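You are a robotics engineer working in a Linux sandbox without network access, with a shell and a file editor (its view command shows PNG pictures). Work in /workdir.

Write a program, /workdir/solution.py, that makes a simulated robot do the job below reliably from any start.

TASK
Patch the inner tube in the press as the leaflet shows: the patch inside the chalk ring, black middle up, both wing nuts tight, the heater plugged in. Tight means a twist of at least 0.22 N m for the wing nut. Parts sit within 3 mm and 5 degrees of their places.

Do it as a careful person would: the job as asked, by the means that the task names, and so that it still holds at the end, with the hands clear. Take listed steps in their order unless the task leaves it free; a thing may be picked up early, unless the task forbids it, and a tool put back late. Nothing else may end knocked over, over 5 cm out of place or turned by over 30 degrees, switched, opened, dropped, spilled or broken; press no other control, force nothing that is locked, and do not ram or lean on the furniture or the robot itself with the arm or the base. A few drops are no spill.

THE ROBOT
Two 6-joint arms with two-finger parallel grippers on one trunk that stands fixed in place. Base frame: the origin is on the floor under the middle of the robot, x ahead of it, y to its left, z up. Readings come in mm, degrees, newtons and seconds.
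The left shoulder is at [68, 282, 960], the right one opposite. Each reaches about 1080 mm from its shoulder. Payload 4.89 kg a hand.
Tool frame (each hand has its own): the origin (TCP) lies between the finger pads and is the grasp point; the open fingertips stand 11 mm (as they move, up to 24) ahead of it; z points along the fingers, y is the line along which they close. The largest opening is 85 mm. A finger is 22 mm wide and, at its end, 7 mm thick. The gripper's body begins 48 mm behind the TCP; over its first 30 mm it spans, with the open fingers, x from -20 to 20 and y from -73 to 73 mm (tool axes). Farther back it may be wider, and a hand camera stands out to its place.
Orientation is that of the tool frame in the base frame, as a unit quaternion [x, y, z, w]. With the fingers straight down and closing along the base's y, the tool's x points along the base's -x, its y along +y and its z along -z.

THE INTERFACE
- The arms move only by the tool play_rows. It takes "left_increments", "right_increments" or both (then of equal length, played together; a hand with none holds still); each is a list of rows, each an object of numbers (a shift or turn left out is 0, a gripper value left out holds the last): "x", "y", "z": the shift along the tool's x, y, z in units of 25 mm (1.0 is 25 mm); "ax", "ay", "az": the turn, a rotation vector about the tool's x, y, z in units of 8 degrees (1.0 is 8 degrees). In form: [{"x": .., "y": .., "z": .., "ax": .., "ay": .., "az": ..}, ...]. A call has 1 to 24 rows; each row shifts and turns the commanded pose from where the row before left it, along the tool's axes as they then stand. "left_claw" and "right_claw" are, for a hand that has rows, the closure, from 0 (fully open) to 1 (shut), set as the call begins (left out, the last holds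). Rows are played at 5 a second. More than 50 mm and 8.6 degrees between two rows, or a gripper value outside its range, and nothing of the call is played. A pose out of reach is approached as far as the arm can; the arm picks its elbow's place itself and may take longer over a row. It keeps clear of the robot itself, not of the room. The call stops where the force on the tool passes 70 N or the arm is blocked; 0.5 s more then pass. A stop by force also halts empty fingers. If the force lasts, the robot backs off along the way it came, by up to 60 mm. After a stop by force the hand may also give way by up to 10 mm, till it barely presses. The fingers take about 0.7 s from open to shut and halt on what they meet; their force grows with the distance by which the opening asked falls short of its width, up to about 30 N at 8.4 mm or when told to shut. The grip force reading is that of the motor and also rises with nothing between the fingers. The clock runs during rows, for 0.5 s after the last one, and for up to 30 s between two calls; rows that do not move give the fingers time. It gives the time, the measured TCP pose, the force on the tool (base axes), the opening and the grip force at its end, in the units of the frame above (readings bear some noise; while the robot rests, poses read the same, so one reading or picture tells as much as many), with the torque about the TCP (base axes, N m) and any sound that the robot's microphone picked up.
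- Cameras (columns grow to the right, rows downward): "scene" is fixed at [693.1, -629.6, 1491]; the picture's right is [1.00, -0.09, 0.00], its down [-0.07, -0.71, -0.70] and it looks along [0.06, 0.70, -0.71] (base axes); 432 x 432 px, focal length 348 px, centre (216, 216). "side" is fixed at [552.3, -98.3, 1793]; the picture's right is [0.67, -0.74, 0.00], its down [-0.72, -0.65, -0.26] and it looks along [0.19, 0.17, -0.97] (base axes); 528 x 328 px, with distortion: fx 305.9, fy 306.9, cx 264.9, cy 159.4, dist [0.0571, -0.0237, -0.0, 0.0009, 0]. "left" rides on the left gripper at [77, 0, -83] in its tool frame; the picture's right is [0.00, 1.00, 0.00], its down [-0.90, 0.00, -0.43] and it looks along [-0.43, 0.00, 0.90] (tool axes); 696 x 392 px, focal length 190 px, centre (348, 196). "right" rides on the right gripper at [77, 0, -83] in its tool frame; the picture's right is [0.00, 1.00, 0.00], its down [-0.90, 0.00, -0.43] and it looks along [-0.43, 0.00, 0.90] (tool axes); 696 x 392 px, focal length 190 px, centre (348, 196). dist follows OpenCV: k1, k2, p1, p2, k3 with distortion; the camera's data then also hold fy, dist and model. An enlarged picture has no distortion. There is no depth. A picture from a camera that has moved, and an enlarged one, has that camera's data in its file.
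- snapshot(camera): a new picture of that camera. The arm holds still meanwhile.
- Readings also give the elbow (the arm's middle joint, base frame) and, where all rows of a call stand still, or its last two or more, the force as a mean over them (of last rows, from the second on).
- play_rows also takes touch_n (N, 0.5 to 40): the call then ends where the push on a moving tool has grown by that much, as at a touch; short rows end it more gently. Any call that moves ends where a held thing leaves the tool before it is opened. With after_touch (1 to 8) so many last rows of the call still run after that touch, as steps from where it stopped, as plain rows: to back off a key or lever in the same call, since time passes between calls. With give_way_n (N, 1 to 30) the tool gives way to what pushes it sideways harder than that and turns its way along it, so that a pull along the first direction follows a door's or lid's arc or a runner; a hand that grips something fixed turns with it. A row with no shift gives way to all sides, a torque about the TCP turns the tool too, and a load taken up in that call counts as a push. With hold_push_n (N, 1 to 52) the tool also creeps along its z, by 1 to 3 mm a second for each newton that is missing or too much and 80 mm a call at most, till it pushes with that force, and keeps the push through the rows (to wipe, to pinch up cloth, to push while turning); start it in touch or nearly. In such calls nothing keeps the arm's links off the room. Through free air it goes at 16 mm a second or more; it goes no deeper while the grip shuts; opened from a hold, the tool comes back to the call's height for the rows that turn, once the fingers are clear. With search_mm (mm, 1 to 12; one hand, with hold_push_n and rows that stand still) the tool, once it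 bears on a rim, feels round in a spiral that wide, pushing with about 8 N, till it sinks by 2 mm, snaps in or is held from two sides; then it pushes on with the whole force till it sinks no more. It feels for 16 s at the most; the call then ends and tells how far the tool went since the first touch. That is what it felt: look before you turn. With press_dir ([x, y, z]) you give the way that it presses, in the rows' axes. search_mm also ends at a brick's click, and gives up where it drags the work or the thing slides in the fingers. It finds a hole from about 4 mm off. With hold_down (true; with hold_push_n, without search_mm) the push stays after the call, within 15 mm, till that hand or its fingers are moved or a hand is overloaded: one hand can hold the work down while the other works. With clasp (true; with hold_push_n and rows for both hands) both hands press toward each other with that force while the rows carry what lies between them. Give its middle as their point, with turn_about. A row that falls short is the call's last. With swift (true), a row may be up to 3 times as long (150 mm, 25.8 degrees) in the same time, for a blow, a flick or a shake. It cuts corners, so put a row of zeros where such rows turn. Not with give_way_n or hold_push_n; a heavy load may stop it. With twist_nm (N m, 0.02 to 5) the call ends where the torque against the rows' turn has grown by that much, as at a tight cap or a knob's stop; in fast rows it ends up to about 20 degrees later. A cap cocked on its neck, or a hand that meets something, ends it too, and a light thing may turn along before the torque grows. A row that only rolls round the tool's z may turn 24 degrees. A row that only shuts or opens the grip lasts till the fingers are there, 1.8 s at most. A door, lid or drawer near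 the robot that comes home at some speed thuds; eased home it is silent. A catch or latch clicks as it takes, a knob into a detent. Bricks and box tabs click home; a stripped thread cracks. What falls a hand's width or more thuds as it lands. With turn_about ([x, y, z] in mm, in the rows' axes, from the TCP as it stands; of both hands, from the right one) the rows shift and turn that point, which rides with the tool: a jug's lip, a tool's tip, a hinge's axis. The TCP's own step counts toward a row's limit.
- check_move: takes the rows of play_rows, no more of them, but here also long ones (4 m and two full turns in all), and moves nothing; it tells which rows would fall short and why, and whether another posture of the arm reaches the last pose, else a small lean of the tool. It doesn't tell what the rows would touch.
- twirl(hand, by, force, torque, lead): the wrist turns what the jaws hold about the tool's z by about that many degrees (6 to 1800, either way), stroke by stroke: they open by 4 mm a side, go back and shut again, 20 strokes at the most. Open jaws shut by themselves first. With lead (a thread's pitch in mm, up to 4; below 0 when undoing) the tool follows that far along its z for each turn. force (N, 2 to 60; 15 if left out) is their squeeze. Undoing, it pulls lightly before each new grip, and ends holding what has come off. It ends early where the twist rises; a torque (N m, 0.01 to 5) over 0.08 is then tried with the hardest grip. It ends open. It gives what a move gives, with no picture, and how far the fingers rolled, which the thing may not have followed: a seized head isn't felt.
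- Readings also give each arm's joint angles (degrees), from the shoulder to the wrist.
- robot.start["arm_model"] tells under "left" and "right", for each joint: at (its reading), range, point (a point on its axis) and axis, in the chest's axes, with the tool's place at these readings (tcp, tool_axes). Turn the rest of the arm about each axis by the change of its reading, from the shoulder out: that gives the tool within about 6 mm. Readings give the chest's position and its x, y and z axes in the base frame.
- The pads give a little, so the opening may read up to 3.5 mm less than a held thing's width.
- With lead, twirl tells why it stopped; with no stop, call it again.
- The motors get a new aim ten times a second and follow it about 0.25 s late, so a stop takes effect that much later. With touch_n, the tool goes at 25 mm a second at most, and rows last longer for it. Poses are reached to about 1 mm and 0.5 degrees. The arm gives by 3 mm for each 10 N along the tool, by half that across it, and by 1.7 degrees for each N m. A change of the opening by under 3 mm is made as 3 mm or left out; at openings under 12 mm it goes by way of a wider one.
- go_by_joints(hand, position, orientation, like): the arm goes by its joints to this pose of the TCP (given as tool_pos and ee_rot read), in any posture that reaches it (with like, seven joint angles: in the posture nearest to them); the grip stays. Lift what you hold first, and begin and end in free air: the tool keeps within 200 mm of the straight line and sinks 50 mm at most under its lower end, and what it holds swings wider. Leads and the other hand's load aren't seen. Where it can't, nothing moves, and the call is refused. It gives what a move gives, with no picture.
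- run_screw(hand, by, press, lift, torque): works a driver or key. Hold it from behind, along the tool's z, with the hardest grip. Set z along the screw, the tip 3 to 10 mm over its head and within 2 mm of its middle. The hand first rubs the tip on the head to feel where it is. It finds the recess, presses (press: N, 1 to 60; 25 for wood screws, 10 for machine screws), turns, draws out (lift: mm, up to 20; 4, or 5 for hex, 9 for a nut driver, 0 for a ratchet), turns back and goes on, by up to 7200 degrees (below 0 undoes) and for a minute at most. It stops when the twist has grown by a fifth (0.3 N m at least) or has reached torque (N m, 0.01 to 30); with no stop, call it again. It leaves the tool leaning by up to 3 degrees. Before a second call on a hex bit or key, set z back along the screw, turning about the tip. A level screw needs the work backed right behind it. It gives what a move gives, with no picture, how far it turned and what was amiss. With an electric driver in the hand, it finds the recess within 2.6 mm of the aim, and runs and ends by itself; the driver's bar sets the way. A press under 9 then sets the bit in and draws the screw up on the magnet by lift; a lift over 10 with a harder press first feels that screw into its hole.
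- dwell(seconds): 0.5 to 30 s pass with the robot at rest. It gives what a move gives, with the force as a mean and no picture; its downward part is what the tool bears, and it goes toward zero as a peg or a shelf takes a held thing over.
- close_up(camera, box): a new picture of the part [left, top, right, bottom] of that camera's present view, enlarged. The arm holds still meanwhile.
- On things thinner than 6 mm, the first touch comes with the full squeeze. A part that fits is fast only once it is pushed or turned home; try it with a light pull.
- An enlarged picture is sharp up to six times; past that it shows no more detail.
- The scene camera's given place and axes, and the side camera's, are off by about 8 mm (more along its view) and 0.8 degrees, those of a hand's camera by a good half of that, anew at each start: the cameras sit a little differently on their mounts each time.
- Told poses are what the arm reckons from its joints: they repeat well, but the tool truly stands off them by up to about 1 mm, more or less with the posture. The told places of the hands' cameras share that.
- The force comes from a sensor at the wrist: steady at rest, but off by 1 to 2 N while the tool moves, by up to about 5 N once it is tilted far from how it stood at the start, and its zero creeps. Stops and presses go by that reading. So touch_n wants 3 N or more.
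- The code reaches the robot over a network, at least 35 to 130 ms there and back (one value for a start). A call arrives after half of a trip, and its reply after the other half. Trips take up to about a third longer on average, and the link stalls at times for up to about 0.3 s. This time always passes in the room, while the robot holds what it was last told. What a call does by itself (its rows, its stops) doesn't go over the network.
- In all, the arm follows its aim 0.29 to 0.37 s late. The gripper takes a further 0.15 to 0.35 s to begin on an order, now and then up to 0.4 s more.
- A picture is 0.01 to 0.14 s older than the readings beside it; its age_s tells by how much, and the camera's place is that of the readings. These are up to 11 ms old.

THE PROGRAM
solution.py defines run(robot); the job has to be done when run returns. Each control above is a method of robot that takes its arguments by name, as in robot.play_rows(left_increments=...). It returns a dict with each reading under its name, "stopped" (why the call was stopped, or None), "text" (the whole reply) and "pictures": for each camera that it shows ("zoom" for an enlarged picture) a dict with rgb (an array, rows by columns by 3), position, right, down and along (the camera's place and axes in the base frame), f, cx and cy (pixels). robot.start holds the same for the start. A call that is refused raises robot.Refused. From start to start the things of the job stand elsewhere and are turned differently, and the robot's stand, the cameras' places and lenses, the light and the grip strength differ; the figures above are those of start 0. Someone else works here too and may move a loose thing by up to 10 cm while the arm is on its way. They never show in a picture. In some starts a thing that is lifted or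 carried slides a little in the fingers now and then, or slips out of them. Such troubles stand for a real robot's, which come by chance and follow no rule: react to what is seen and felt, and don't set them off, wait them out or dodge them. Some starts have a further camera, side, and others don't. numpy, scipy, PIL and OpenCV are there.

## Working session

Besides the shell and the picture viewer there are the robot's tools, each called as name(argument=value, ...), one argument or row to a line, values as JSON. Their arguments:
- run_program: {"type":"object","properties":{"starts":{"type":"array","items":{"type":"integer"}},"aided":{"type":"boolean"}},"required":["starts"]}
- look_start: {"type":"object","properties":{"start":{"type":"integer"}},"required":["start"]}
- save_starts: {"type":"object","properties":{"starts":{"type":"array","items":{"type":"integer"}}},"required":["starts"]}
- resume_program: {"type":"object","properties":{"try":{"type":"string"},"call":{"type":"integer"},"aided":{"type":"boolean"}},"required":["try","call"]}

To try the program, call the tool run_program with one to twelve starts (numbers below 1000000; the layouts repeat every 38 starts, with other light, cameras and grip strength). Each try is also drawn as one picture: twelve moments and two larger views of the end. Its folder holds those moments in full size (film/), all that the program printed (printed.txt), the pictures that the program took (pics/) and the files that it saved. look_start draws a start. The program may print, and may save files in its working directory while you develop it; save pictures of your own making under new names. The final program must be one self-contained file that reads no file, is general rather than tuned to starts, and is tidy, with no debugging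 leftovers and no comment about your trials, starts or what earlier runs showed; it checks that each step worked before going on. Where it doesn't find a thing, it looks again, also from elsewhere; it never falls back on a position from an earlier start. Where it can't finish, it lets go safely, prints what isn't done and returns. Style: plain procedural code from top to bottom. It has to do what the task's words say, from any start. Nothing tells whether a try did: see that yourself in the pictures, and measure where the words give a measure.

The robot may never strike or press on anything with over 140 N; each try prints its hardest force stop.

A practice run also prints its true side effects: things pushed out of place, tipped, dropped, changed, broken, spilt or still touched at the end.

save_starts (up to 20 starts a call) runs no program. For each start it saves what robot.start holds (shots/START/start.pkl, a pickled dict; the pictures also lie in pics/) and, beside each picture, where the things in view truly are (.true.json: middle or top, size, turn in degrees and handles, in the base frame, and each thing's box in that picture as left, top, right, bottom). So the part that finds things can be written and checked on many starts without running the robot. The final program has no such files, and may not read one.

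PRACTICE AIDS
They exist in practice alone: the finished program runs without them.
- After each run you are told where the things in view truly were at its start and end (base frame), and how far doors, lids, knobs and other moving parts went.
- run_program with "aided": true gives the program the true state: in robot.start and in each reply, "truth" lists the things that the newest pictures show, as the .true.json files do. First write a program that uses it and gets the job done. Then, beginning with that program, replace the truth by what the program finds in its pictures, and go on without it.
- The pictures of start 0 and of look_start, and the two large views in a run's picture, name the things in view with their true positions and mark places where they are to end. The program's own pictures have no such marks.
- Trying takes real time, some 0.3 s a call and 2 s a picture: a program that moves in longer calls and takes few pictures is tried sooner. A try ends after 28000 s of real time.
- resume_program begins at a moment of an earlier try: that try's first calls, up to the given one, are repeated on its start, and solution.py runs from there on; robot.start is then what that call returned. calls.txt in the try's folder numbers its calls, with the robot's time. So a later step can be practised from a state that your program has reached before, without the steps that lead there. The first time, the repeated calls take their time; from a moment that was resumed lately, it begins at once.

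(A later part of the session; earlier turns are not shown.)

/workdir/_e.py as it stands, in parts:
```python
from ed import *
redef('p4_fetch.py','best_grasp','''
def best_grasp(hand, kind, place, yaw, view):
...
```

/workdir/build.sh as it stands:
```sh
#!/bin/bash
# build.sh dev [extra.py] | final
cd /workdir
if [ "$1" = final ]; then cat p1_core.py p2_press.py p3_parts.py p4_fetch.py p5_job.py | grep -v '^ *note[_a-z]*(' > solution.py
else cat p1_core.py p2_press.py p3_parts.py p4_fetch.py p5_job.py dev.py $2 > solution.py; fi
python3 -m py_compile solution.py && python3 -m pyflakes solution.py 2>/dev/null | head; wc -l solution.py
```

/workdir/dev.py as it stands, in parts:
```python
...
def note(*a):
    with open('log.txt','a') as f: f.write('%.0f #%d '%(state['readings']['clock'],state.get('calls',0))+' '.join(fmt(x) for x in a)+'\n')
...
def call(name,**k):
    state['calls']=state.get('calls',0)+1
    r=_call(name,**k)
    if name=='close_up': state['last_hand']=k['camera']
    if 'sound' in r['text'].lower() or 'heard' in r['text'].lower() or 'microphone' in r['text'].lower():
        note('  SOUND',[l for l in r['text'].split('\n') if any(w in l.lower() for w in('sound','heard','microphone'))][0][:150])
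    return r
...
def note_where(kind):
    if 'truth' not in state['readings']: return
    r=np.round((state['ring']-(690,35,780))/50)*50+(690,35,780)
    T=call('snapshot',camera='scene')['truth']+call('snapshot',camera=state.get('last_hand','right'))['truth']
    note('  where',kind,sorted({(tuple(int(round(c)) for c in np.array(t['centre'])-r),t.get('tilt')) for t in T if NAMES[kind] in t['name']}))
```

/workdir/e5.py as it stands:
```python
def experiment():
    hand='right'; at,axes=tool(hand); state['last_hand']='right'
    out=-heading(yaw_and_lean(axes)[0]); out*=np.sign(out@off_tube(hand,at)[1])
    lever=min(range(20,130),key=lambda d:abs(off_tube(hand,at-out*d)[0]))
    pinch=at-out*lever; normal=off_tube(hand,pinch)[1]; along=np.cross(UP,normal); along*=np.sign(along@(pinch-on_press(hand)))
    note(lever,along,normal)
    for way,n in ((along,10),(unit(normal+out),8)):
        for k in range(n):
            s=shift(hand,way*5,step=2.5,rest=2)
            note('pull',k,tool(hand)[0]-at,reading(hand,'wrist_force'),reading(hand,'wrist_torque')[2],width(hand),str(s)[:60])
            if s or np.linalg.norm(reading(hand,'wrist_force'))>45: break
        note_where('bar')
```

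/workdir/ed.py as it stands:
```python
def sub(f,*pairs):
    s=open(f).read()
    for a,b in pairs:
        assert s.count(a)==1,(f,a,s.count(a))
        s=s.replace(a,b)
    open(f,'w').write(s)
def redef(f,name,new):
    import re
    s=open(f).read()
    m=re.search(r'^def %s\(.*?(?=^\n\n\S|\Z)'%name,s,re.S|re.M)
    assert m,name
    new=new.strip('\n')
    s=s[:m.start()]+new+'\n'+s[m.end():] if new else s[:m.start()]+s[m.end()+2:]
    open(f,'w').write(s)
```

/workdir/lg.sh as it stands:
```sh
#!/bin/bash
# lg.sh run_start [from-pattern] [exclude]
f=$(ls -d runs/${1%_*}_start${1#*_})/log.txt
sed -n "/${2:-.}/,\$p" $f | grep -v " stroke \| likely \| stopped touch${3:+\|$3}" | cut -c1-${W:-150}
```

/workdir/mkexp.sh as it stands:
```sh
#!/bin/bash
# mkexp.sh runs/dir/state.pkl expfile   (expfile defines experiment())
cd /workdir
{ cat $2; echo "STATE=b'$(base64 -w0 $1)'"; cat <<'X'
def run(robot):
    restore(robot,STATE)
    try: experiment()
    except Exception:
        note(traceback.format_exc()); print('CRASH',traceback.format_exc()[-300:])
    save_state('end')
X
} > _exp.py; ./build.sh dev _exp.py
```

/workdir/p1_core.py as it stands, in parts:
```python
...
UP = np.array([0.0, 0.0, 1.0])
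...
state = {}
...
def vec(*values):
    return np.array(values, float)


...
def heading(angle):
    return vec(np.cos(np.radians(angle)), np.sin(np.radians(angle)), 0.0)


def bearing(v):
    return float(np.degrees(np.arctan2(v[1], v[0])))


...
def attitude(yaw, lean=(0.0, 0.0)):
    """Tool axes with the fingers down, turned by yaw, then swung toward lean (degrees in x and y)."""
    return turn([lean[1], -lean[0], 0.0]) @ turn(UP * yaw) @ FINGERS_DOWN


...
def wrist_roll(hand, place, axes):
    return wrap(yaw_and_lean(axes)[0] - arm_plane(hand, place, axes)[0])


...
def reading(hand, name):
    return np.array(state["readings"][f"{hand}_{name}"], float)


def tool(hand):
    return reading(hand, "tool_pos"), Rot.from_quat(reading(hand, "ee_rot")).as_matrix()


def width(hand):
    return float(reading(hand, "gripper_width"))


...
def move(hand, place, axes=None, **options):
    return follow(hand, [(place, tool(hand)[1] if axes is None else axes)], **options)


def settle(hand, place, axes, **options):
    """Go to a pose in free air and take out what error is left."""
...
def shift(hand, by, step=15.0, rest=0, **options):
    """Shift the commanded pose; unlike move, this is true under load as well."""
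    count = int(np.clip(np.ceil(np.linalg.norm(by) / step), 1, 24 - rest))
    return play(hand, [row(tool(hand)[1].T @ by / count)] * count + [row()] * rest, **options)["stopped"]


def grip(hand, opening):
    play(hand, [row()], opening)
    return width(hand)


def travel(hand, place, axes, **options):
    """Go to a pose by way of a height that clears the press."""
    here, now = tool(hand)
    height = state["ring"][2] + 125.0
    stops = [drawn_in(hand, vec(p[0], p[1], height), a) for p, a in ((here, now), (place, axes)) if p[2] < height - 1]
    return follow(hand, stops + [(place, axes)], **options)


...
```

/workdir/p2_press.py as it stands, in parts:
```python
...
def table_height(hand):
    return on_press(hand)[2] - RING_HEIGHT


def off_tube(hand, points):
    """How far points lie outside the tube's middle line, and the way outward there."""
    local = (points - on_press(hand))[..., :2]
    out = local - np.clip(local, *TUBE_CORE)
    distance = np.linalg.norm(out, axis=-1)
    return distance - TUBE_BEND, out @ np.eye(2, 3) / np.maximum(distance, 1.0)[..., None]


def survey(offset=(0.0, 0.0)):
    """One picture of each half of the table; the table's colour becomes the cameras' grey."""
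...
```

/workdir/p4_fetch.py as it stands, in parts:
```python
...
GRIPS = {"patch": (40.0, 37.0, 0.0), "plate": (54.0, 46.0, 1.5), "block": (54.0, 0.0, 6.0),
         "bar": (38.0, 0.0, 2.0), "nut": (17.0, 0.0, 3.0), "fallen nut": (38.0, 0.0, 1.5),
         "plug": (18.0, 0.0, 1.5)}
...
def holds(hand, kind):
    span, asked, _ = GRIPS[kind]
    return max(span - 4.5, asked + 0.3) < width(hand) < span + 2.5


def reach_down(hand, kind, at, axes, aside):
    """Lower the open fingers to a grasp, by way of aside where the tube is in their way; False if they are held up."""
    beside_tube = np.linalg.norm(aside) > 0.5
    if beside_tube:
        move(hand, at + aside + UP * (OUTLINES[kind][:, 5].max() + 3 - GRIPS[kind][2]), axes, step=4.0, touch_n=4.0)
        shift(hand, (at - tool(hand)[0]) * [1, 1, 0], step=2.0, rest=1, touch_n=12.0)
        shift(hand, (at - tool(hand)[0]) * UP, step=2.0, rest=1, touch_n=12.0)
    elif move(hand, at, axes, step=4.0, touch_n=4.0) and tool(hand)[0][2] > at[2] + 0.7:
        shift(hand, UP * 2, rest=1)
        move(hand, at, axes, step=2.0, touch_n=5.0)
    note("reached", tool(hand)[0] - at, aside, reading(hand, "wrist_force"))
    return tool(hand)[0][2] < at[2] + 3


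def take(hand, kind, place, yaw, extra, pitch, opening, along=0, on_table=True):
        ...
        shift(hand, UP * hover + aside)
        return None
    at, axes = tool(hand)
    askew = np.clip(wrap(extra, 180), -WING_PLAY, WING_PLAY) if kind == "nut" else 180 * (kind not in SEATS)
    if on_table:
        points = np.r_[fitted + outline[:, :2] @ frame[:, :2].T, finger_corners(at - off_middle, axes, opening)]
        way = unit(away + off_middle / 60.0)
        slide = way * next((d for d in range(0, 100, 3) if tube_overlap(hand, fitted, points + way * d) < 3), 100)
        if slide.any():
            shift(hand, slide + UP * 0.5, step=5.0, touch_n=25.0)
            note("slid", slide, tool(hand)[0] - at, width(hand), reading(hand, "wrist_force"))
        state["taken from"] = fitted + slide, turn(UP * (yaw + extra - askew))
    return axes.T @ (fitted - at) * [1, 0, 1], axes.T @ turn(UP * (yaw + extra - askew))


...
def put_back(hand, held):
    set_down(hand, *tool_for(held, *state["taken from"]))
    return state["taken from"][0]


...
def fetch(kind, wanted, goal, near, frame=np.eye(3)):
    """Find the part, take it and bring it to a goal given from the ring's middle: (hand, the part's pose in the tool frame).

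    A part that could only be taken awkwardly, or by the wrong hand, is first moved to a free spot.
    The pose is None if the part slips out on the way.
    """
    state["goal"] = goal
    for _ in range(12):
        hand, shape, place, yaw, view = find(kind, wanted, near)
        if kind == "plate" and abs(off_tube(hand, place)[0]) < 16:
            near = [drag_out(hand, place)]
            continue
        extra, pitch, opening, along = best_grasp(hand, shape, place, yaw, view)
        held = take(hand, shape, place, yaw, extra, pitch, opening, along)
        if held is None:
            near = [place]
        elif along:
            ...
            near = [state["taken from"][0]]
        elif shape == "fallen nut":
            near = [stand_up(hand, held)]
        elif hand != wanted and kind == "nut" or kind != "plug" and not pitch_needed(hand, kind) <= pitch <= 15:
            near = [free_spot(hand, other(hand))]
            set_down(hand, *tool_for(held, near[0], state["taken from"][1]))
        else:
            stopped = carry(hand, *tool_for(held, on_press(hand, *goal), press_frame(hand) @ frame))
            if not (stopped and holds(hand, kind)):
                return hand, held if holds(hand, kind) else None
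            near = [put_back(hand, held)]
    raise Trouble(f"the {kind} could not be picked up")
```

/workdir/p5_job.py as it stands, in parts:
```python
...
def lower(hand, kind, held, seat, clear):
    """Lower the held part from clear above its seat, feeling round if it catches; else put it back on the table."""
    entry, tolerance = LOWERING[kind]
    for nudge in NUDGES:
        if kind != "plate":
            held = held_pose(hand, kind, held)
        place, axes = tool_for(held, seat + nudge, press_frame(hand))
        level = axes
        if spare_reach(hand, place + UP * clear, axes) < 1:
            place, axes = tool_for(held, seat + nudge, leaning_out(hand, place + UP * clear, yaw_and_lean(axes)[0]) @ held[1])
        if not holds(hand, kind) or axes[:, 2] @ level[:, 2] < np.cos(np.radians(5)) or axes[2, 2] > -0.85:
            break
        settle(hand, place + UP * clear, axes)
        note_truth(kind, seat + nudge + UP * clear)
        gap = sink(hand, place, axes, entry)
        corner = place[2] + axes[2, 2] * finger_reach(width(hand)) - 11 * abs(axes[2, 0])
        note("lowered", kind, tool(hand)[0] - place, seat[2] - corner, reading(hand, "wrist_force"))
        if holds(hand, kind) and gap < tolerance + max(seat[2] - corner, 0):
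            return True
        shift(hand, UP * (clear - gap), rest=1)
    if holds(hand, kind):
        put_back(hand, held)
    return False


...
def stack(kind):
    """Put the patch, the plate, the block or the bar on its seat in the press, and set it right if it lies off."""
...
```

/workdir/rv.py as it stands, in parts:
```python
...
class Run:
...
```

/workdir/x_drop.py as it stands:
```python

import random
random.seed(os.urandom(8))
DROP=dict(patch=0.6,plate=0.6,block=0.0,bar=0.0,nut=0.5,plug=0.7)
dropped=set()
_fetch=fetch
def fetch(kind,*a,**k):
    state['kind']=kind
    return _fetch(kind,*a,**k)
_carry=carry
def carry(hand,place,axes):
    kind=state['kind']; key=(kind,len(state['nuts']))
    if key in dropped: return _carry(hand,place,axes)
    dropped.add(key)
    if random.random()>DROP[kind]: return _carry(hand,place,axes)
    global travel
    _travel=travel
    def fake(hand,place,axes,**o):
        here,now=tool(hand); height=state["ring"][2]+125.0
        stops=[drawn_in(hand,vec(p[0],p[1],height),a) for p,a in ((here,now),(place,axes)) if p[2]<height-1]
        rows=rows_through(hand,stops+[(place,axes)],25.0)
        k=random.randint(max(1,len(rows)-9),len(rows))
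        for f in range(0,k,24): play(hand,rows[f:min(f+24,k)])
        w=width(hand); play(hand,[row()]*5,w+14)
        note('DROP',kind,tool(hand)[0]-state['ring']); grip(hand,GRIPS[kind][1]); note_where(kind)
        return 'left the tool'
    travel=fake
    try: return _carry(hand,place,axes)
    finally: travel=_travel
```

resume_program(
  try="037_start26",
  call=174,
  aided=true,
)

```text
start 26: the program ran to its end; ended at 302 s after 22 calls; force stops 0; side effects: tp bar is still touched; picture: runs/044_start26/film.png
truly, at the start (base frame, mm): rubber patch middle [700.0, 17.0, 761.0], turned -61.0 degrees; round mould plate middle [664.0, -264.0, 744.0], turned -61.0 degrees; heater block middle [775.0, 228.0, 762.0], turned 47.0 degrees; clamp bar middle [727.0, -338.0, 745.0], turned -91.0 degrees; wing nut middle [667.0, -398.0, 750.0], turned 121.0 degrees; wing nut middle [641.0, -63.0, 750.0], turned -136.0 degrees; heater plug middle [915.0, -247.0, 749.0], turned 83.0 degrees; patch rest middle [700.0, 17.0, 750.0], turned -61.0 degrees; blue lead middle [679.0, 361.0, 743.0]; blue plug middle [776.0, 338.0, 746.0], turned -90.0 degrees
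truly, at the end (base frame, mm): rubber patch middle [791.0, -165.0, 781.0], turned -12.0 degrees; round mould plate middle [790.0, -166.0, 787.0], turned -67.0 degrees; heater block middle [790.0, -165.0, 813.0], turned 90.0 degrees; clamp bar middle [707.0, -389.0, 759.0], turned -56.0 degrees; wing nut middle [660.0, -401.0, 750.0], turned 158.0 degrees; wing nut middle [641.0, -63.0, 750.0], turned -136.0 degrees; heater plug middle [915.0, -247.0, 749.0], turned 83.0 degrees; heater lead middle [983.0, -286.0, 744.0]; punctured inner tube middle [1005.0, -165.0, 760.0]; orange lead middle [679.0, 459.0, 743.0]; blue lead middle [679.0, 361.0, 743.0]; patch rest middle [701.0, 18.0, 750.0], turned -61.0 degrees
```

```bash
cd /workdir && ./mkexp.sh runs/036_start23/state_end.pkl e5.py
```

```text
1432 solution.py
```

resume_program(
  try="036_start23",
  call=153,
  aided=true,
)

```text
start 23: the program ran to its end; ended at 274 s after 18 calls; force stops 0; side effects: none; picture: runs/045_start23/film.png
truly, at the start (base frame, mm): rubber patch middle [663.0, 135.0, 761.0], turned -94.0 degrees; round mould plate middle [629.0, 0.0, 744.0], turned -140.0 degrees; heater block middle [701.0, 261.0, 762.0], turned 169.0 degrees; clamp bar middle [784.0, -217.0, 745.0], turned 164.0 degrees; wing nut middle [621.0, -141.0, 750.0], turned 29.0 degrees; wing nut middle [651.0, -75.0, 750.0], turned -19.0 degrees; heater plug middle [945.0, -96.0, 749.0], turned 81.0 degrees; patch rest middle [663.0, 135.0, 750.0], turned -94.0 degrees; blue lead middle [679.0, 511.0, 743.0]
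truly, at the end (base frame, mm): round mould plate middle [790.0, -16.0, 787.0], turned -168.0 degrees; heater block middle [790.0, -15.0, 813.0], turned 90.0 degrees; clamp bar middle [790.0, -219.0, 745.0], turned 167.0 degrees; wing nut middle [621.0, -141.0, 750.0], turned 29.0 degrees; wing nut middle [651.0, -75.0, 750.0], turned -19.0 degrees; heater plug middle [945.0, -96.0, 749.0], turned 81.0 degrees; heater lead middle [1001.0, -135.0, 744.0]; blue lead middle [679.0, 511.0, 743.0]; punctured inner tube middle [1003.0, -15.0, 761.0]; orange lead middle [679.0, 609.0, 743.0]; blue plug middle [776.0, 488.0, 746.0], turned -90.0 degrees
```

```bash
cd /workdir && for d in $(ls -d runs/* | tail -2); do echo $d; cut -d' ' -f3- $d/log.txt | cut -c1-100; done
```

```text
runs/044_start26
70 [0.31 -0.95 0.00] [-0.95 -0.31 0.00]
pull 0 [0.30 -0.30 -0.20] [-5.4 7.6 2.00] 0.07 38.00 None
pull 1 [0.30 -1.40 0.00] [-7.5 15.1 2.00] 0.38 38.00 None
pull 2 [0.30 -3.4 -0.30] [-8.9 24.8 1.40] 0.74 38.00 None
pull 3 [0.70 -5.2 -0.40] [-14.9 30.1 3.7] 1.15 38.40 None
pull 4 [2.10 -8.7 -0.40] [-14.3 35.1 1.40] 1.13 39.10 None
pull 5 [3.4 -12.0 -0.80] [-13.5 37.6 1.50] 1.24 40.00 None
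pull 6 [4.6 -17.9 -1.30] [-15.9 36.6 0.30] 1.45 42.10 None
pull 7 [5.9 -23.4 -1.60] [-15.5 33.3 -0.20] 1.58 43.70 None
pull 8 [7.5 -29.5 -1.70] [-14.1 30.2 -0.60] 1.76 46.00 None
pull 9 [9.6 -35.6 -2.00] [-8.5 28.9 -3.4] 1.81 48.30 None
  where bar (((-50 -207 -34) 3))
pull 0 [8.9 -36.3 -2.20] [4.2 29.6 -5.3] 1.40 49.20 None
pull 1 [3.4 -48.5 0.60] [-2.00 -1.10 -0.20] -0.09 9.90 None
pull 2 [-1.40 -48.2 0.50] [-0.20 -0.30 0.00] -0.01 9.90 None
pull 3 [-6.3 -49.4 0.60] [-0.10 0.20 -0.10] 0.02 9.90 None
pull 4 [-10.9 -49.6 0.80] [0.10 0.30 -0.30] 0.01 9.90 None
pull 5 [-16.0 -50.2 0.70] [0.20 0.00 -0.40] 0.01 9.90 None
pull 6 [-21.3 -50.2 0.50] [0.00 0.10 -0.40] 0.01 9.90 None
pull 7 [-25.9 -50.9 0.90] [-0.10 -0.20 -0.50] 0.00 9.90 None
  where bar (((-83 -224 -21) 90))
runs/045_start23
98 [0.22 -0.97 0.00] [-0.97 -0.22 0.00]
pull 0 [0.20 -0.30 0.00] [-6.5 13.0 0.30] -0.39 38.00 None
pull 1 [0.40 -0.70 -0.20] [-7.9 23.2 1.10] -0.52 38.00 None
pull 2 [-0.80 -5.5 -0.70] [-14.8 25.1 1.50] -0.41 38.00 None
pull 3 [-0.30 -11.0 -0.80] [-16.0 23.1 0.00] -0.05 38.00 None
pull 4 [1.80 -16.1 -0.80] [-12.2 22.0 1.60] 0.13 38.00 None
pull 5 [7.8 -30.1 0.50] [-0.70 0.30 -0.10] -0.01 0.00 stopped in row 5 (right hand): the held thing 
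  where bar (((0 -204 -35) 1))
pull 0 [4.4 -33.5 0.10] [-0.20 0.20 -0.50] 0.01 0.00 None
pull 1 [0.90 -36.1 -0.10] [-0.30 0.30 -0.90] 0.00 0.00 None
pull 2 [-2.60 -39.6 0.00] [-0.50 0.50 -0.40] -0.01 0.00 None
pull 3 [-6.1 -43.1 0.20] [-0.10 0.80 0.00] -0.01 0.00 None
pull 4 [-9.9 -46.7 0.30] [-0.30 0.80 -0.70] 0.00 0.00 None
pull 5 [-14.1 -50.4 0.30] [-0.10 0.50 -0.60] -0.01 0.00 None
pull 6 [-17.5 -53.0 0.20] [-0.20 0.20 -0.20] -0.01 0.00 None
pull 7 [-21.0 -56.5 -0.10] [-0.60 0.30 0.20] 0.01 0.00 None
  where bar (((0 -204 -35) 1))
```

```bash
cd /workdir && cat > e5.py <<'E'
def experiment():
    hand='right'; state['last_hand']='right'
    for k in range(5):
        T=[t for t in call('snapshot',camera='right')['truth'] if 'clamp bar' in t['name']]
        note(T[0]['centre'],T[0]['yaw'],T[0]['tilt'])
        call('dwell',seconds=25)
E
./mkexp.sh runs/036_start23/state_end.pkl e5.py; sed -n '150,170p' runs/036_start23/calls.txt | tr '\n' ';'; W=125 ./lg.sh 036_23 "STEP bar" | sed -n '8,14p'; grep "stopped" runs/036_start23/log.txt | sed -n '/#15[0-9]\|#16[0-9]/p' | cut -c1-100
```

```text
1426 solution.py
150 245.1 s play_rows;151 246.0 s play_rows;152 249.3 s play_rows;153 251.3 s play_rows;154 252.6 s play_rows;155 254.5 s play_rows;156 256.0 s play_rows;157 261.0 s play_rows;158 261.1 s close_up;159 265.4 s play_rows;160 265.4 s close_up;161 266.7 s play_rows;162 267.6 s play_rows;163 268.6 s play_rows;164 269.4 s play_rows;165 272.8 s play_rows;166 274.7 s play_rows;167 276.1 s play_rows;168 278.4 s play_rows;169 279.9 s play_rows;170 285.0 s play_rows;261 #158 inspect right ((0.66 bar [783.4 -218.0 739.6] 73.39) (0.31 bar [770.6 -260.8 739.6] 73.44))
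261 #158 grasp bar ((3.73 0 0 52.00 -58) (3.84 180 0 52.00 -58) (4.09 0 0 45.00 -58))
265 #160 hover bar 0.56 [783.5 -218.8 739.6] [0.12 -0.83 0.00] 0.65
273 #165 reached [0.13 -0.13 -0.18] [-0.00 -0.00 0.00] [-0.30 0.30 0.40]
275 #166 gripped bar 38.00 [39.1] [-0.87 -0.43 0.02] [-1.80 0.30 0.40]
276 #167 slid [-45.2 -52.1 0.00] [-1.50 -4.0 0.60] 38.00 [-4.0 -7.8 1.00]
285 #171 inspect right ((0.64 bar [783.9 -218.7 739.6] 73.06) (0.30 bar [770.3 -263.3 739.6] 73.11))
```

resume_program(
  try="036_start23",
  call=156,
  aided=true,
)

```text
start 23: the program ran to its end; ended at 384 s after 10 calls; force stops 0; side effects: none; picture: runs/046_start23/film.png
truly, at the start (base frame, mm): rubber patch middle [663.0, 135.0, 761.0], turned -94.0 degrees; round mould plate middle [629.0, 0.0, 744.0], turned -140.0 degrees; heater block middle [701.0, 261.0, 762.0], turned 169.0 degrees; clamp bar middle [784.0, -217.0, 745.0], turned 164.0 degrees; wing nut middle [621.0, -141.0, 750.0], turned 29.0 degrees; wing nut middle [651.0, -75.0, 750.0], turned -19.0 degrees; heater plug middle [945.0, -96.0, 749.0], turned 81.0 degrees; patch rest middle [663.0, 135.0, 750.0], turned -94.0 degrees; blue lead middle [679.0, 511.0, 743.0]
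truly, at the end (base frame, mm): round mould plate middle [790.0, -16.0, 787.0], turned -168.0 degrees; heater block middle [790.0, -15.0, 813.0], turned 90.0 degrees; clamp bar middle [784.0, -218.0, 745.0], turned 163.0 degrees; wing nut middle [621.0, -141.0, 750.0], turned 29.0 degrees; wing nut middle [651.0, -75.0, 750.0], turned -19.0 degrees; heater plug middle [945.0, -96.0, 749.0], turned 81.0 degrees; heater lead middle [1001.0, -135.0, 744.0]; punctured inner tube middle [1003.0, -15.0, 761.0]; blue lead middle [679.0, 511.0, 743.0]; orange lead middle [679.0, 609.0, 743.0]; patch rest middle [663.0, 135.0, 750.0], turned -94.0 degrees; blue plug middle [776.0, 488.0, 746.0], turned -90.0 degrees
```

```bash
cd /workdir && for d in $(ls -d runs/* | tail -1); do echo $d; cut -d' ' -f1,3- $d/log.txt | cut -c1-100; done; python3 - <<'E'
from rv import *
for t,k in (('036_23','clamp bar'),('037_26','clamp bar')):
    R=Run(t); last=None
    for m in R.meta:
        T=[x for x in (m['truth'] or []) if k in x['name']]
        if T and (T[0]['centre'],T[0]['yaw'],T[0]['tilt'])!=last and m['n']<265:
            last=(T[0]['centre'],T[0]['yaw'],T[0]['tilt']); print(t,m['n'],last,end='; ')
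    print()
E
```

```text
runs/046_start23
256 (784.00 -218.00 745.00) 163.00 0
282 (784.00 -218.00 745.00) 163.00 0
307 (784.00 -218.00 745.00) 163.00 0
333 (784.00 -218.00 745.00) 163.00 0
358 (784.00 -218.00 745.00) 163.00 0
036_23 2 ([784.0, -217.0, 745.0], 164.0, 0); 036_23 147 ([784.0, -217.0, 745.0], 163.0, 0); 036_23 158 ([784.0, -218.0, 745.0], 163.0, 0); 036_23 171 ([785.0, -218.0, 745.0], 163.0, 0); 036_23 184 ([785.0, -219.0, 745.0], 162.0, 1); 036_23 186 ([786.0, -219.0, 745.0], 162.0, 1); 036_23 208 ([787.0, -220.0, 745.0], 162.0, 1); 036_23 221 ([787.0, -221.0, 745.0], 161.0, 1); 036_23 234 ([788.0, -221.0, 745.0], 161.0, 1); 036_23 236 ([788.0, -221.0, 745.0], 160.0, 1); 036_23 247 ([789.0, -223.0, 745.0], 156.0, 0); 036_23 249 ([802.0, -239.0, 745.0], 141.0, 0); 
037_26 2 ([727.0, -338.0, 745.0], -91.0, 0); 037_26 112 ([727.0, -338.0, 745.0], -92.0, 1); 037_26 180 ([727.0, -338.0, 745.0], -92.0, 0); 037_26 197 ([726.0, -339.0, 745.0], -93.0, 1); 037_26 214 ([726.0, -340.0, 745.0], -93.0, 1); 037_26 231 ([726.0, -341.0, 745.0], -94.0, 1); 037_26 248 ([725.0, -342.0, 745.0], -94.0, 1); 
```

```bash
cd /workdir && cat > e5.py <<'E'
def hook(hand,place,out):
    yaw=min((bearing(out),bearing(-out)),key=lambda y:abs(wrist_roll(hand,place,attitude(y))))
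    axes=attitude(yaw,-20*out[:2])
    edge=place+UP*3.5+out*7.5
    at=edge-axes[:,2]*23.8-axes[:,0]*11*np.sign(axes[:,0]@out)
    travel(hand,at+UP*25,axes,opening=0.0,rest=2); settle(hand,at+UP*12,axes)
    move(hand,at,axes,step=2.0,touch_n=4.0)
    note('hooked',tool(hand)[0]-at,reading(hand,'wrist_force'))
    for k in range(22):
        s=shift(hand,out*3+UP*(at[2]-tool(hand)[0][2]),step=5,rest=2)
        if k>3: note('pull',k,tool(hand)[0]-at,reading(hand,'wrist_force'),width(hand),str(s)[:60])
        if s or np.linalg.norm(reading(hand,'wrist_force'))>60 or (tool(hand)[0]-at)@out>30: break
    note_where('bar')
def experiment():
    hand='right'; at,axes=tool(hand); state['last_hand']='right'
    grip(hand,70); shift(hand,UP*50,rest=2)
    T=[t for t in call('snapshot',camera='right')['truth'] if 'clamp bar' in t['name']][0]
    place=vec(*T['centre'][:2],table_height(hand)); out=heading(T['yaw']+90); out*=np.sign(out@off_tube(hand,place)[1])
    hook(hand,place,out)
E
./mkexp.sh runs/037_start26/state_end.pkl e5.py
```

```text
1439 solution.py
```

resume_program(
  try="037_start26",
  call=174,
  aided=true,
)

```text
start 26: the program ran to its end; ended at 297 s after 20 calls; force stops 0; side effects: tp bar is still touched; picture: runs/047_start26/film.png
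truly, at the start (base frame, mm): rubber patch middle [700.0, 17.0, 761.0], turned -61.0 degrees; round mould plate middle [664.0, -264.0, 744.0], turned -61.0 degrees; heater block middle [775.0, 228.0, 762.0], turned 47.0 degrees; clamp bar middle [727.0, -338.0, 745.0], turned -91.0 degrees; wing nut middle [667.0, -398.0, 750.0], turned 121.0 degrees; wing nut middle [641.0, -63.0, 750.0], turned -136.0 degrees; heater plug middle [915.0, -247.0, 749.0], turned 83.0 degrees; patch rest middle [700.0, 17.0, 750.0], turned -61.0 degrees; blue lead middle [679.0, 361.0, 743.0]; blue plug middle [776.0, 338.0, 746.0], turned -90.0 degrees
truly, at the end (base frame, mm): rubber patch middle [791.0, -165.0, 781.0], turned -12.0 degrees; round mould plate middle [790.0, -166.0, 787.0], turned -67.0 degrees; heater block middle [790.0, -165.0, 813.0], turned 90.0 degrees; clamp bar middle [724.0, -338.0, 745.0], turned -95.0 degrees; wing nut middle [667.0, -398.0, 750.0], turned 121.0 degrees; wing nut middle [641.0, -63.0, 750.0], turned -136.0 degrees; heater plug middle [915.0, -247.0, 749.0], turned 83.0 degrees; heater lead middle [983.0, -286.0, 744.0]; punctured inner tube middle [1003.0, -165.0, 762.0]; patch rest middle [701.0, 18.0, 750.0], turned -61.0 degrees; orange lead middle [679.0, 459.0, 743.0]; blue lead middle [679.0, 361.0, 743.0]; orange plug middle [776.0, 436.0, 746.0], turned -90.0 degrees
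```

```bash
cd /workdir && for d in $(ls -d runs/* | tail -1); do echo $d; cut -d' ' -f3- $d/log.txt | cut -c1-130; done
```

```text
runs/047_start26
hooked [-0.10 0.21 0.12] [0.10 0.20 0.20]
pull 4 [-4.9 -0.09 1.22] [32.9 1.30 2.70] 0.00 None
pull 5 [-5.4 -0.19 1.52] [38.5 1.00 4.6] 0.00 None
pull 6 [-6.1 -0.19 1.92] [47.3 1.20 5.5] 0.00 None
pull 7 [-6.8 0.11 1.72] [53.5 0.30 8.0] 0.00 None
pull 8 [-7.4 0.01 1.72] [60.9 2.40 9.5] 0.00 None
  where bar (((-66 -173 -35) 1))
```

```bash
cd /workdir && python3 - <<'E'
from ed import *
sub('p4_fetch.py',
('''        if slide.any():
            shift(hand, slide + UP * 0.5, step=5.0, touch_n=25.0)
            note("slid", slide, tool(hand)[0] - at, width(hand), reading(hand, "wrist_force"))
''','''        if slide.any() and shift(hand, slide + UP * 0.5, step=5.0, touch_n=25.0):
            note("stalled", slide, tool(hand)[0] - at, width(hand), reading(hand, "wrist_force"))
            grip(hand, opening + 7)
            shift(hand, UP * hover)
            return None
'''),
('''    for _ in range(12):
        hand, shape''','''    for _ in range(30):
        hand, shape'''))
E
cat > e6.py <<'E'
def experiment():
    state['done']=['patch','plate','block']; state['nuts']=[]
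    survey()
    stack('bar')
E
./mkexp.sh runs/037_start26/state_end.pkl e6.py
```

```text
1426 solution.py
```

resume_program(
  try="037_start26",
  call=163,
  aided=true,
)

```text
start 26: the program ran to its end; ended at 462 s after 136 calls; force stops 0; side effects: none; picture: runs/048_start26/film.png
truly, at the start (base frame, mm): rubber patch middle [700.0, 17.0, 761.0], turned -61.0 degrees; round mould plate middle [664.0, -264.0, 744.0], turned -61.0 degrees; heater block middle [775.0, 228.0, 762.0], turned 47.0 degrees; clamp bar middle [727.0, -338.0, 745.0], turned -91.0 degrees; wing nut middle [667.0, -398.0, 750.0], turned 121.0 degrees; wing nut middle [641.0, -63.0, 750.0], turned -136.0 degrees; heater plug middle [915.0, -247.0, 749.0], turned 83.0 degrees; patch rest middle [700.0, 17.0, 750.0], turned -61.0 degrees; blue lead middle [679.0, 361.0, 743.0]; blue plug middle [776.0, 338.0, 746.0], turned -90.0 degrees
truly, at the end (base frame, mm): rubber patch middle [791.0, -165.0, 781.0], turned -12.0 degrees; round mould plate middle [790.0, -166.0, 787.0], turned -67.0 degrees; heater block middle [790.0, -165.0, 813.0], turned 90.0 degrees; clamp bar middle [790.0, -166.0, 822.0], turned -90.0 degrees; wing nut middle [667.0, -398.0, 750.0], turned 121.0 degrees; wing nut middle [641.0, -63.0, 750.0], turned -136.0 degrees; heater plug middle [915.0, -247.0, 749.0], turned 83.0 degrees; patch rest middle [701.0, 18.0, 750.0], turned -61.0 degrees; punctured inner tube middle [1003.0, -165.0, 760.0]; heater lead middle [983.0, -286.0, 744.0]; leaflet middle [1146.0, -192.0, 1033.0], turned -89.0 degrees; orange lead middle [679.0, 459.0, 743.0]; blue lead middle [679.0, 361.0, 743.0]; orange plug middle [776.0, 436.0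, 746.0], turned -90.0 degrees; orange plug middle [776.0, 482.0, 746.0], turned -90.0 degrees
```

```bash
cd /workdir && for d in $(ls -d runs/* | tail -1); do echo $d; grep "hover\|placed\|left the" $d/log.txt | cut -c1-100; done
```

```text
runs/048_start26
273 #362 hover bar 0.66 [726.4 -337.9 740.1] [0.25 0.51 0.00] -0.51
293 #375 hover bar 0.65 [726.1 -338.0 740.1] [0.39 -0.01 0.00] 0.42
313 #388 hover bar 0.67 [725.8 -338.2 740.1] [0.04 0.68 0.00] -0.49
333 #401 hover bar 0.66 [725.8 -338.7 740.1] [0.31 0.60 0.00] -0.46
353 #414 hover bar 0.66 [725.9 -338.8 740.1] [0.80 0.59 0.00] -0.51
373 #427 hover bar 0.67 [725.3 -339.4 740.1] [0.21 0.17 0.00] 0.23
393 #440 hover bar 0.66 [725.0 -339.8 740.1] [0.28 0.09 0.00] 0.24
412 #453 hover bar 0.67 [724.6 -340.4 740.1] [0.23 -0.03 0.00] 0.30
433 #466 hover bar 0.52 [723.8 -342.9 740.1] [0.18 -0.85 0.00] 0.80
462 #486 placed bar (0.75 0.75) [0.01 -0.58 -0.00]
```

```bash
cd /workdir && python3 - <<'E'
from ed import *
sub('p4_fetch.py',
('''            if not (stopped and holds(hand, kind)):
                return hand, held if holds(hand, kind) else None
''','''            if empty(hand, kind):
                return hand, None
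            if holds(hand, kind) and not stopped:
                return hand, held
'''),
('''def reach_down(''','''def empty(hand, kind):
    return not holds(hand, kind) and width(hand) < GRIPS[kind][1] + 3


def reach_down('''))
sub('p5_job.py',('''    if holds(hand, kind):
        put_back(hand, held)
    return False''','''    if not empty(hand, kind):
        put_back(hand, held)
    return False'''))
sub('x_drop.py',("DROP=dict(patch=0.6,plate=0.6,block=0.0,bar=0.0,nut=0.5,plug=0.7)","DROP=dict(patch=0.8,plate=0.7,block=0.5,bar=0.5,nut=0.6,plug=0.8)"),
("k=random.randint(max(1,len(rows)-9),len(rows))","k=random.randint(3,len(rows))"))
open('x_drop.py','a').write('''
_find=find
def find(kind,wanted,near):
    state['finds']=state.get('finds',0)
    r=_find(kind,wanted,near); note('FOUND',kind,r[1],r[2]-state['ring']); return r
''')
E
./build.sh dev x_drop.py
```

```text
1455 solution.py
```

run_program(
  starts=[2,7,11,15,22,27,31,34],
  aided=true,
)

```text
start 2: the program ran to its end; ended at 358 s after 203 calls; force stops 0; side effects: tp heater on the floor; picture: runs/049_start2/film.png
truly, at the start (base frame, mm): rubber patch middle [694.0, 38.0, 761.0], turned -85.0 degrees; round mould plate middle [623.0, 113.0, 744.0], turned -77.0 degrees; heater block middle [754.0, 178.0, 762.0], turned 77.0 degrees; clamp bar middle [699.0, -301.0, 745.0], turned 98.0 degrees; wing nut middle [684.0, -218.0, 750.0], turned -62.0 degrees; wing nut middle [757.0, -407.0, 750.0], turned -103.0 degrees; heater plug middle [946.0, -260.0, 749.0], turned 93.0 degrees; patch rest middle [694.0, 38.0, 750.0], turned -85.0 degrees; blue lead middle [679.0, 361.0, 743.0]
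truly, at the end (base frame, mm): rubber patch middle [788.0, -163.0, 781.0], turned -119.0 degrees; round mould plate middle [792.0, -164.0, 787.0], turned 175.0 degrees; heater block middle [781.0, 82.0, 22.0], turned 134.0 degrees; clamp bar middle [699.0, -301.0, 745.0], turned 98.0 degrees; wing nut middle [684.0, -218.0, 750.0], turned -62.0 degrees; wing nut middle [757.0, -407.0, 750.0], turned -103.0 degrees; heater plug middle [946.0, -260.0, 749.0], turned 93.0 degrees; orange lead middle [679.0, 459.0, 743.0]; blue lead middle [679.0, 361.0, 743.0]; orange plug middle [776.0, 436.0, 746.0], turned -90.0 degrees; orange plug middle [776.0, 482.0, 746.0], turned -90.0 degrees
Stopped because the block was not found. Not done: block, bar, wing nuts, plug

start 7: the program ran to its end; ended at 744 s after 472 calls; force stops 0; side effects: none; picture: runs/049_start7/film.png
truly, at the start (base frame, mm): rubber patch middle [704.0, 69.0, 761.0], turned -75.0 degrees; round mould plate middle [747.0, 160.0, 744.0], turned -103.0 degrees; heater block middle [720.0, 286.0, 762.0], turned 92.0 degrees; clamp bar middle [641.0, -329.0, 745.0], turned 165.0 degrees; wing nut middle [738.0, -227.0, 750.0], turned 5.0 degrees; wing nut middle [636.0, 21.0, 750.0], turned 66.0 degrees; heater plug middle [918.0, -200.0, 749.0], turned 94.0 degrees; patch rest middle [704.0, 69.0, 750.0], turned -75.0 degrees
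truly, at the end (base frame, mm): rubber patch middle [791.0, -66.0, 781.0], turned -104.0 degrees; round mould plate middle [790.0, -65.0, 787.0], turned -116.0 degrees; heater block middle [789.0, -65.0, 813.0], turned 90.0 degrees; clamp bar middle [791.0, -65.0, 822.0], turned 90.0 degrees; wing nut middle [736.0, -65.0, 837.0], turned -1.0 degrees; wing nut middle [844.0, -65.0, 837.0], turned -25.0 degrees; heater plug middle [789.0, -65.0, 849.0], turned 0.0 degrees; blue lead middle [679.0, 461.0, 743.0]; orange lead middle [679.0, 559.0, 743.0]; blue plug middle [776.0, 438.0, 746.0], turned -90.0 degrees; blue plug middle [776.0, 484.0, 746.0], turned -90.0 degrees

start 11: the program ran to its end; ended at 236 s after 128 calls; force stops 0; side effects: none; picture: runs/049_start11/film.png
truly, at the start (base frame, mm): rubber patch middle [636.0, -28.0, 761.0], turned -125.0 degrees; round mould plate middle [666.0, -165.0, 744.0], turned -105.0 degrees; heater block middle [691.0, 125.0, 762.0], turned 47.0 degrees; clamp bar middle [687.0, -411.0, 745.0], turned -106.0 degrees; wing nut middle [606.0, -295.0, 750.0], turned 124.0 degrees; wing nut middle [731.0, -313.0, 750.0], turned 75.0 degrees; heater plug middle [953.0, -287.0, 749.0], turned 84.0 degrees; patch rest middle [636.0, -28.0, 750.0], turned -125.0 degrees; blue lead middle [679.0, 361.0, 743.0]; blue plug middle [776.0, 338.0, 746.0], turned -90.0 degrees
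truly, at the end (base frame, mm): rubber patch middle [789.0, -166.0, 781.0], turned -156.0 degrees; round mould plate middle [666.0, -165.0, 744.0], turned -105.0 degrees; heater block middle [691.0, 125.0, 762.0], turned 47.0 degrees; clamp bar middle [687.0, -411.0, 745.0], turned -106.0 degrees; wing nut middle [606.0, -295.0, 750.0], turned 124.0 degrees; wing nut middle [731.0, -313.0, 750.0], turned 75.0 degrees; heater plug middle [953.0, -287.0, 749.0], turned 84.0 degrees; orange lead middle [679.0, 459.0, 743.0]; blue lead middle [679.0, 361.0, 743.0]; orange plug middle [776.0, 436.0, 746.0], turned -90.0 degrees; orange plug middle [776.0, 482.0, 746.0], turned -90.0 degrees
Stopped because the patch was not found. Not done: patch, plate, block, bar, wing nuts, plug

start 15: the program ran to its end; ended at 238 s after 128 calls; force stops 0; side effects: none; picture: runs/049_start15/film.png
truly, at the start (base frame, mm): rubber patch middle [677.0, 23.0, 761.0], turned -68.0 degrees; round mould plate middle [686.0, 110.0, 744.0], turned -91.0 degrees; heater block middle [696.0, 246.0, 762.0], turned -3.0 degrees; clamp bar middle [715.0, -394.0, 745.0], turned -70.0 degrees; wing nut middle [624.0, -145.0, 750.0], turned 112.0 degrees; wing nut middle [641.0, -81.0, 750.0], turned 138.0 degrees; heater plug middle [909.0, -248.0, 749.0], turned 88.0 degrees; patch rest middle [677.0, 23.0, 750.0], turned -68.0 degrees
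truly, at the end (base frame, mm): rubber patch middle [790.0, -115.0, 781.0], turned -89.0 degrees; round mould plate middle [686.0, 110.0, 744.0], turned -91.0 degrees; heater block middle [696.0, 246.0, 762.0], turned -3.0 degrees; clamp bar middle [715.0, -394.0, 745.0], turned -70.0 degrees; wing nut middle [624.0, -145.0, 750.0], turned 112.0 degrees; wing nut middle [641.0, -81.0, 750.0], turned 138.0 degrees; heater plug middle [909.0, -248.0, 749.0], turned 88.0 degrees; blue lead middle [679.0, 411.0, 743.0]; orange lead middle [679.0, 509.0, 743.0]; blue plug middle [776.0, 434.0, 746.0], turned -90.0 degrees; orange plug middle [776.0, 486.0, 746.0], turned -90.0 degrees
Stopped because the patch was not found. Not done: patch, plate, block, bar, wing nuts, plug

start 22: the program ran to its end; ended at 1005 s after 616 calls; force stops 0; side effects: none; picture: runs/049_start22/film.png
truly, at the start (base frame, mm): rubber patch middle [529.0, -54.0, 761.0], turned -111.0 degrees; round mould plate middle [658.0, 186.0, 744.0], turned -154.0 degrees; heater block middle [626.0, 61.0, 762.0], turned -178.0 degrees; clamp bar middle [589.0, -402.0, 745.0], turned -98.0 degrees; wing nut middle [568.0, -203.0, 750.0], turned 9.0 degrees; wing nut middle [562.0, -156.0, 750.0], turned 92.0 degrees; heater plug middle [836.0, -228.0, 749.0], turned 80.0 degrees; patch rest middle [529.0, -54.0, 750.0], turned -111.0 degrees; blue plug middle [676.0, 388.0, 746.0], turned -90.0 degrees
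truly, at the end (base frame, mm): rubber patch middle [690.0, -115.0, 781.0], turned -136.0 degrees; round mould plate middle [691.0, -115.0, 787.0], turned -173.0 degrees; heater block middle [689.0, -115.0, 813.0], turned 90.0 degrees; clamp bar middle [690.0, -115.0, 822.0], turned -90.0 degrees; wing nut middle [744.0, -115.0, 837.0], turned -24.0 degrees; wing nut middle [636.0, -115.0, 837.0], turned -14.0 degrees; heater plug middle [689.0, -115.0, 848.0], turned 0.0 degrees; blue lead middle [579.0, 411.0, 743.0]; orange lead middle [579.0, 509.0, 743.0]; blue plug middle [676.0, 434.0, 746.0], turned -90.0 degrees; orange plug middle [676.0, 486.0, 746.0], turned -90.0 degrees; blue plug middle [676.0, 388.0, 746.0], turned -90.0 degrees; orange plug middle [676.0, 532.0, 746.0], turned -90.0 degrees; purple plug middle [676.0, 584.0, 746.0], turned -90.0 degrees

start 27: the program ran to its end; ended at 797 s after 526 calls; force stops 0; side effects: none; picture: runs/049_start27/film.png
truly, at the start (base frame, mm): rubber patch middle [655.0, 101.0, 761.0], turned -65.0 degrees; round mould plate middle [613.0, -55.0, 744.0], turned -23.0 degrees; heater block middle [624.0, 322.0, 762.0], turned 37.0 degrees; clamp bar middle [685.0, -374.0, 745.0], turned -89.0 degrees; wing nut middle [612.0, -201.0, 750.0], turned -34.0 degrees; wing nut middle [669.0, -274.0, 750.0], turned 71.0 degrees; heater plug middle [885.0, -194.0, 749.0], turned 91.0 degrees; patch rest middle [655.0, 101.0, 750.0], turned -65.0 degrees; blue lead middle [629.0, 461.0, 743.0]
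truly, at the end (base frame, mm): rubber patch middle [740.0, -65.0, 781.0], turned -103.0 degrees; round mould plate middle [742.0, -65.0, 787.0], turned -170.0 degrees; heater block middle [740.0, -66.0, 813.0], turned 90.0 degrees; clamp bar middle [740.0, -65.0, 822.0], turned -91.0 degrees; wing nut middle [794.0, -65.0, 837.0], turned -21.0 degrees; wing nut middle [686.0, -65.0, 837.0], turned 165.0 degrees; heater plug middle [740.0, -66.0, 848.0], turned -1.0 degrees; blue lead middle [629.0, 461.0, 743.0]; orange lead middle [629.0, 559.0, 743.0]; blue plug middle [726.0, 438.0, 746.0], turned -90.0 degrees; blue plug middle [726.0, 484.0, 746.0], turned -90.0 degrees; orange plug middle [726.0, 536.0, 746.0], turned -90.0 degrees; orange plug middle [726.0, 582.0, 746.0], turned -90.0 degrees

start 31: the program ran to its end; ended at 476 s after 238 calls; force stops 0; side effects: none; picture: runs/049_start31/film.png
truly, at the start (base frame, mm): rubber patch middle [584.0, 62.0, 761.0], turned -105.0 degrees; round mould plate middle [600.0, -39.0, 744.0], turned 87.0 degrees; heater block middle [651.0, 274.0, 762.0], turned 161.0 degrees; clamp bar middle [618.0, -201.0, 745.0], turned -67.0 degrees; wing nut middle [651.0, -107.0, 750.0], turned 112.0 degrees; wing nut middle [647.0, -309.0, 750.0], turned -99.0 degrees; heater plug middle [903.0, -144.0, 749.0], turned 89.0 degrees; patch rest middle [584.0, 62.0, 750.0], turned -105.0 degrees
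truly, at the end (base frame, mm): rubber patch middle [736.0, -30.0, 782.0], turned 180.0 degrees; round mould plate middle [804.0, -228.0, 760.0], turned -41.0 degrees; heater block middle [718.0, -10.0, 809.0], turned 116.0 degrees; clamp bar middle [618.0, -201.0, 745.0], turned -67.0 degrees; wing nut middle [651.0, -107.0, 750.0], turned 112.0 degrees; wing nut middle [647.0, -309.0, 750.0], turned -99.0 degrees; heater plug middle [903.0, -144.0, 749.0], turned 89.0 degrees; blue lead middle [629.0, 511.0, 743.0]; orange lead middle [629.0, 609.0, 743.0]; blue plug middle [726.0, 488.0, 746.0], turned -90.0 degrees; blue plug middle [726.0, 534.0, 746.0], turned -90.0 degrees; orange plug middle [726.0, 586.0, 746.0], turned -90.0 degrees
Stopped because the block was not found. Not done: block, bar, wing nuts, plug

start 34: the program ran to its end; ended at 344 s after 203 calls; force stops 0; side effects: none; picture: runs/049_start34/film.png
truly, at the start (base frame, mm): rubber patch middle [659.0, 66.0, 761.0], turned -71.0 degrees; round mould plate middle [706.0, 180.0, 744.0], turned 145.0 degrees; heater block middle [650.0, 275.0, 762.0], turned -86.0 degrees; clamp bar middle [573.0, -353.0, 745.0], turned -5.0 degrees; wing nut middle [599.0, -215.0, 750.0], turned -92.0 degrees; wing nut middle [670.0, -213.0, 750.0], turned 157.0 degrees; heater plug middle [869.0, -143.0, 749.0], turned 95.0 degrees; patch rest middle [659.0, 66.0, 750.0], turned -71.0 degrees; blue lead middle [629.0, 461.0, 743.0]; blue plug middle [726.0, 438.0, 746.0], turned -90.0 degrees
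truly, at the end (base frame, mm): rubber patch middle [740.0, -65.0, 781.0], turned -105.0 degrees; round mould plate middle [741.0, -64.0, 787.0], turned -16.0 degrees; heater block middle [653.0, 84.0, 772.0], turned -93.0 degrees; clamp bar middle [573.0, -353.0, 745.0], turned -5.0 degrees; wing nut middle [599.0, -215.0, 750.0], turned -92.0 degrees; wing nut middle [670.0, -213.0, 750.0], turned 157.0 degrees; heater plug middle [869.0, -143.0, 749.0], turned 95.0 degrees; blue lead middle [629.0, 461.0, 743.0]; orange lead middle [629.0, 559.0, 743.0]; blue plug middle [726.0, 438.0, 746.0], turned -90.0 degrees; blue plug middle [726.0, 484.0, 746.0], turned -90.0 degrees; orange plug middle [726.0, 536.0, 746.0], turned -90.0 degrees; orange plug middle [726.0, 582.0, 746.0], turned -90.0 degrees
Stopped because the block was not found. Not done: block, bar, wing nuts, plug
```

```bash
cd /workdir && for d in runs/049*; do echo $d $(cut -c1-60 $d/printed.txt); grep -A1 "DROP" $d/log.txt | grep -v "^--" | cut -d' ' -f3- | paste - - | cut -c1-130; done
```

```text
runs/049_start11 Stopped because the patch was not found. Not done: patch, pl
DROP patch [-1.38 -0.75 104.3]	  where patch (((-1 -1 1) 0))
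runs/049_start15 Stopped because the patch was not found. Not done: patch, pl
DROP patch [0.38 0.32 60.4]	  where patch (((0 0 1) 0))
runs/049_start2 Stopped because the block was not found. Not done: block, ba
DROP patch [-0.03 0.14 38.0]	  where patch (((0 0 1) 0))
DROP plate [-11.5 20.9 125.3]	  where plate (((-24 59 6) 4))
DROP block [-12.1 97.3 125.4]	  where block (((-9 247 -758) 134))
runs/049_start22
DROP patch [1.08 0.61 82.8]	  where patch (((-161 61 -19) 0))
DROP plate [-7.5 74.0 125.0]	  where plate (((-4 64 6) 0))
DROP block [-49.5 133.4 123.6]	  where block (((-54 128 -15) 5))
DROP nut [-81.8 -29.1 125.0]	  where nut (((-143 28 -27) 24) ((-122 -88 -30) 0))
runs/049_start27
DROP plate [-85.0 7.2 125.0]	  where plate (((-108 15 -36) 180))
DROP nut [-54.9 -142.8 125.6]	  where nut (((-179 -95 -30) 0) ((54 0 57) 0))
DROP plug [15.3 -23.2 126.7]	  where plug (((170 -96 -31) 90))
runs/049_start31 Stopped because the block was not found. Not done: block, ba
DROP patch [0.83 0.93 38.5]	  where patch (((1 1 1) 0))
DROP plate [-71.2 -11.5 125.1]	  where plate (((-88 -19 -28) 162))
DROP block [-15.5 53.9 124.9]	  where block (((-22 5 29) 88))
runs/049_start34 Stopped because the block was not found. Not done: block, ba
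DROP patch [0.13 -1.11 60.4]	  where patch (((0 0 1) 0))
DROP plate [-12.6 95.3 125.5]	  where plate (((-160 165 -36) 180))
DROP block [-44.3 164.4 125.2]	  where block (((-87 149 -8) 74))
runs/049_start7
DROP patch [-11.7 18.2 124.0]	  where patch (((-12 19 1) 0))
DROP nut [-53.0 -93.0 124.8]	  where nut (((-85 -241 -30) 0) ((54 0 57) 0))
```

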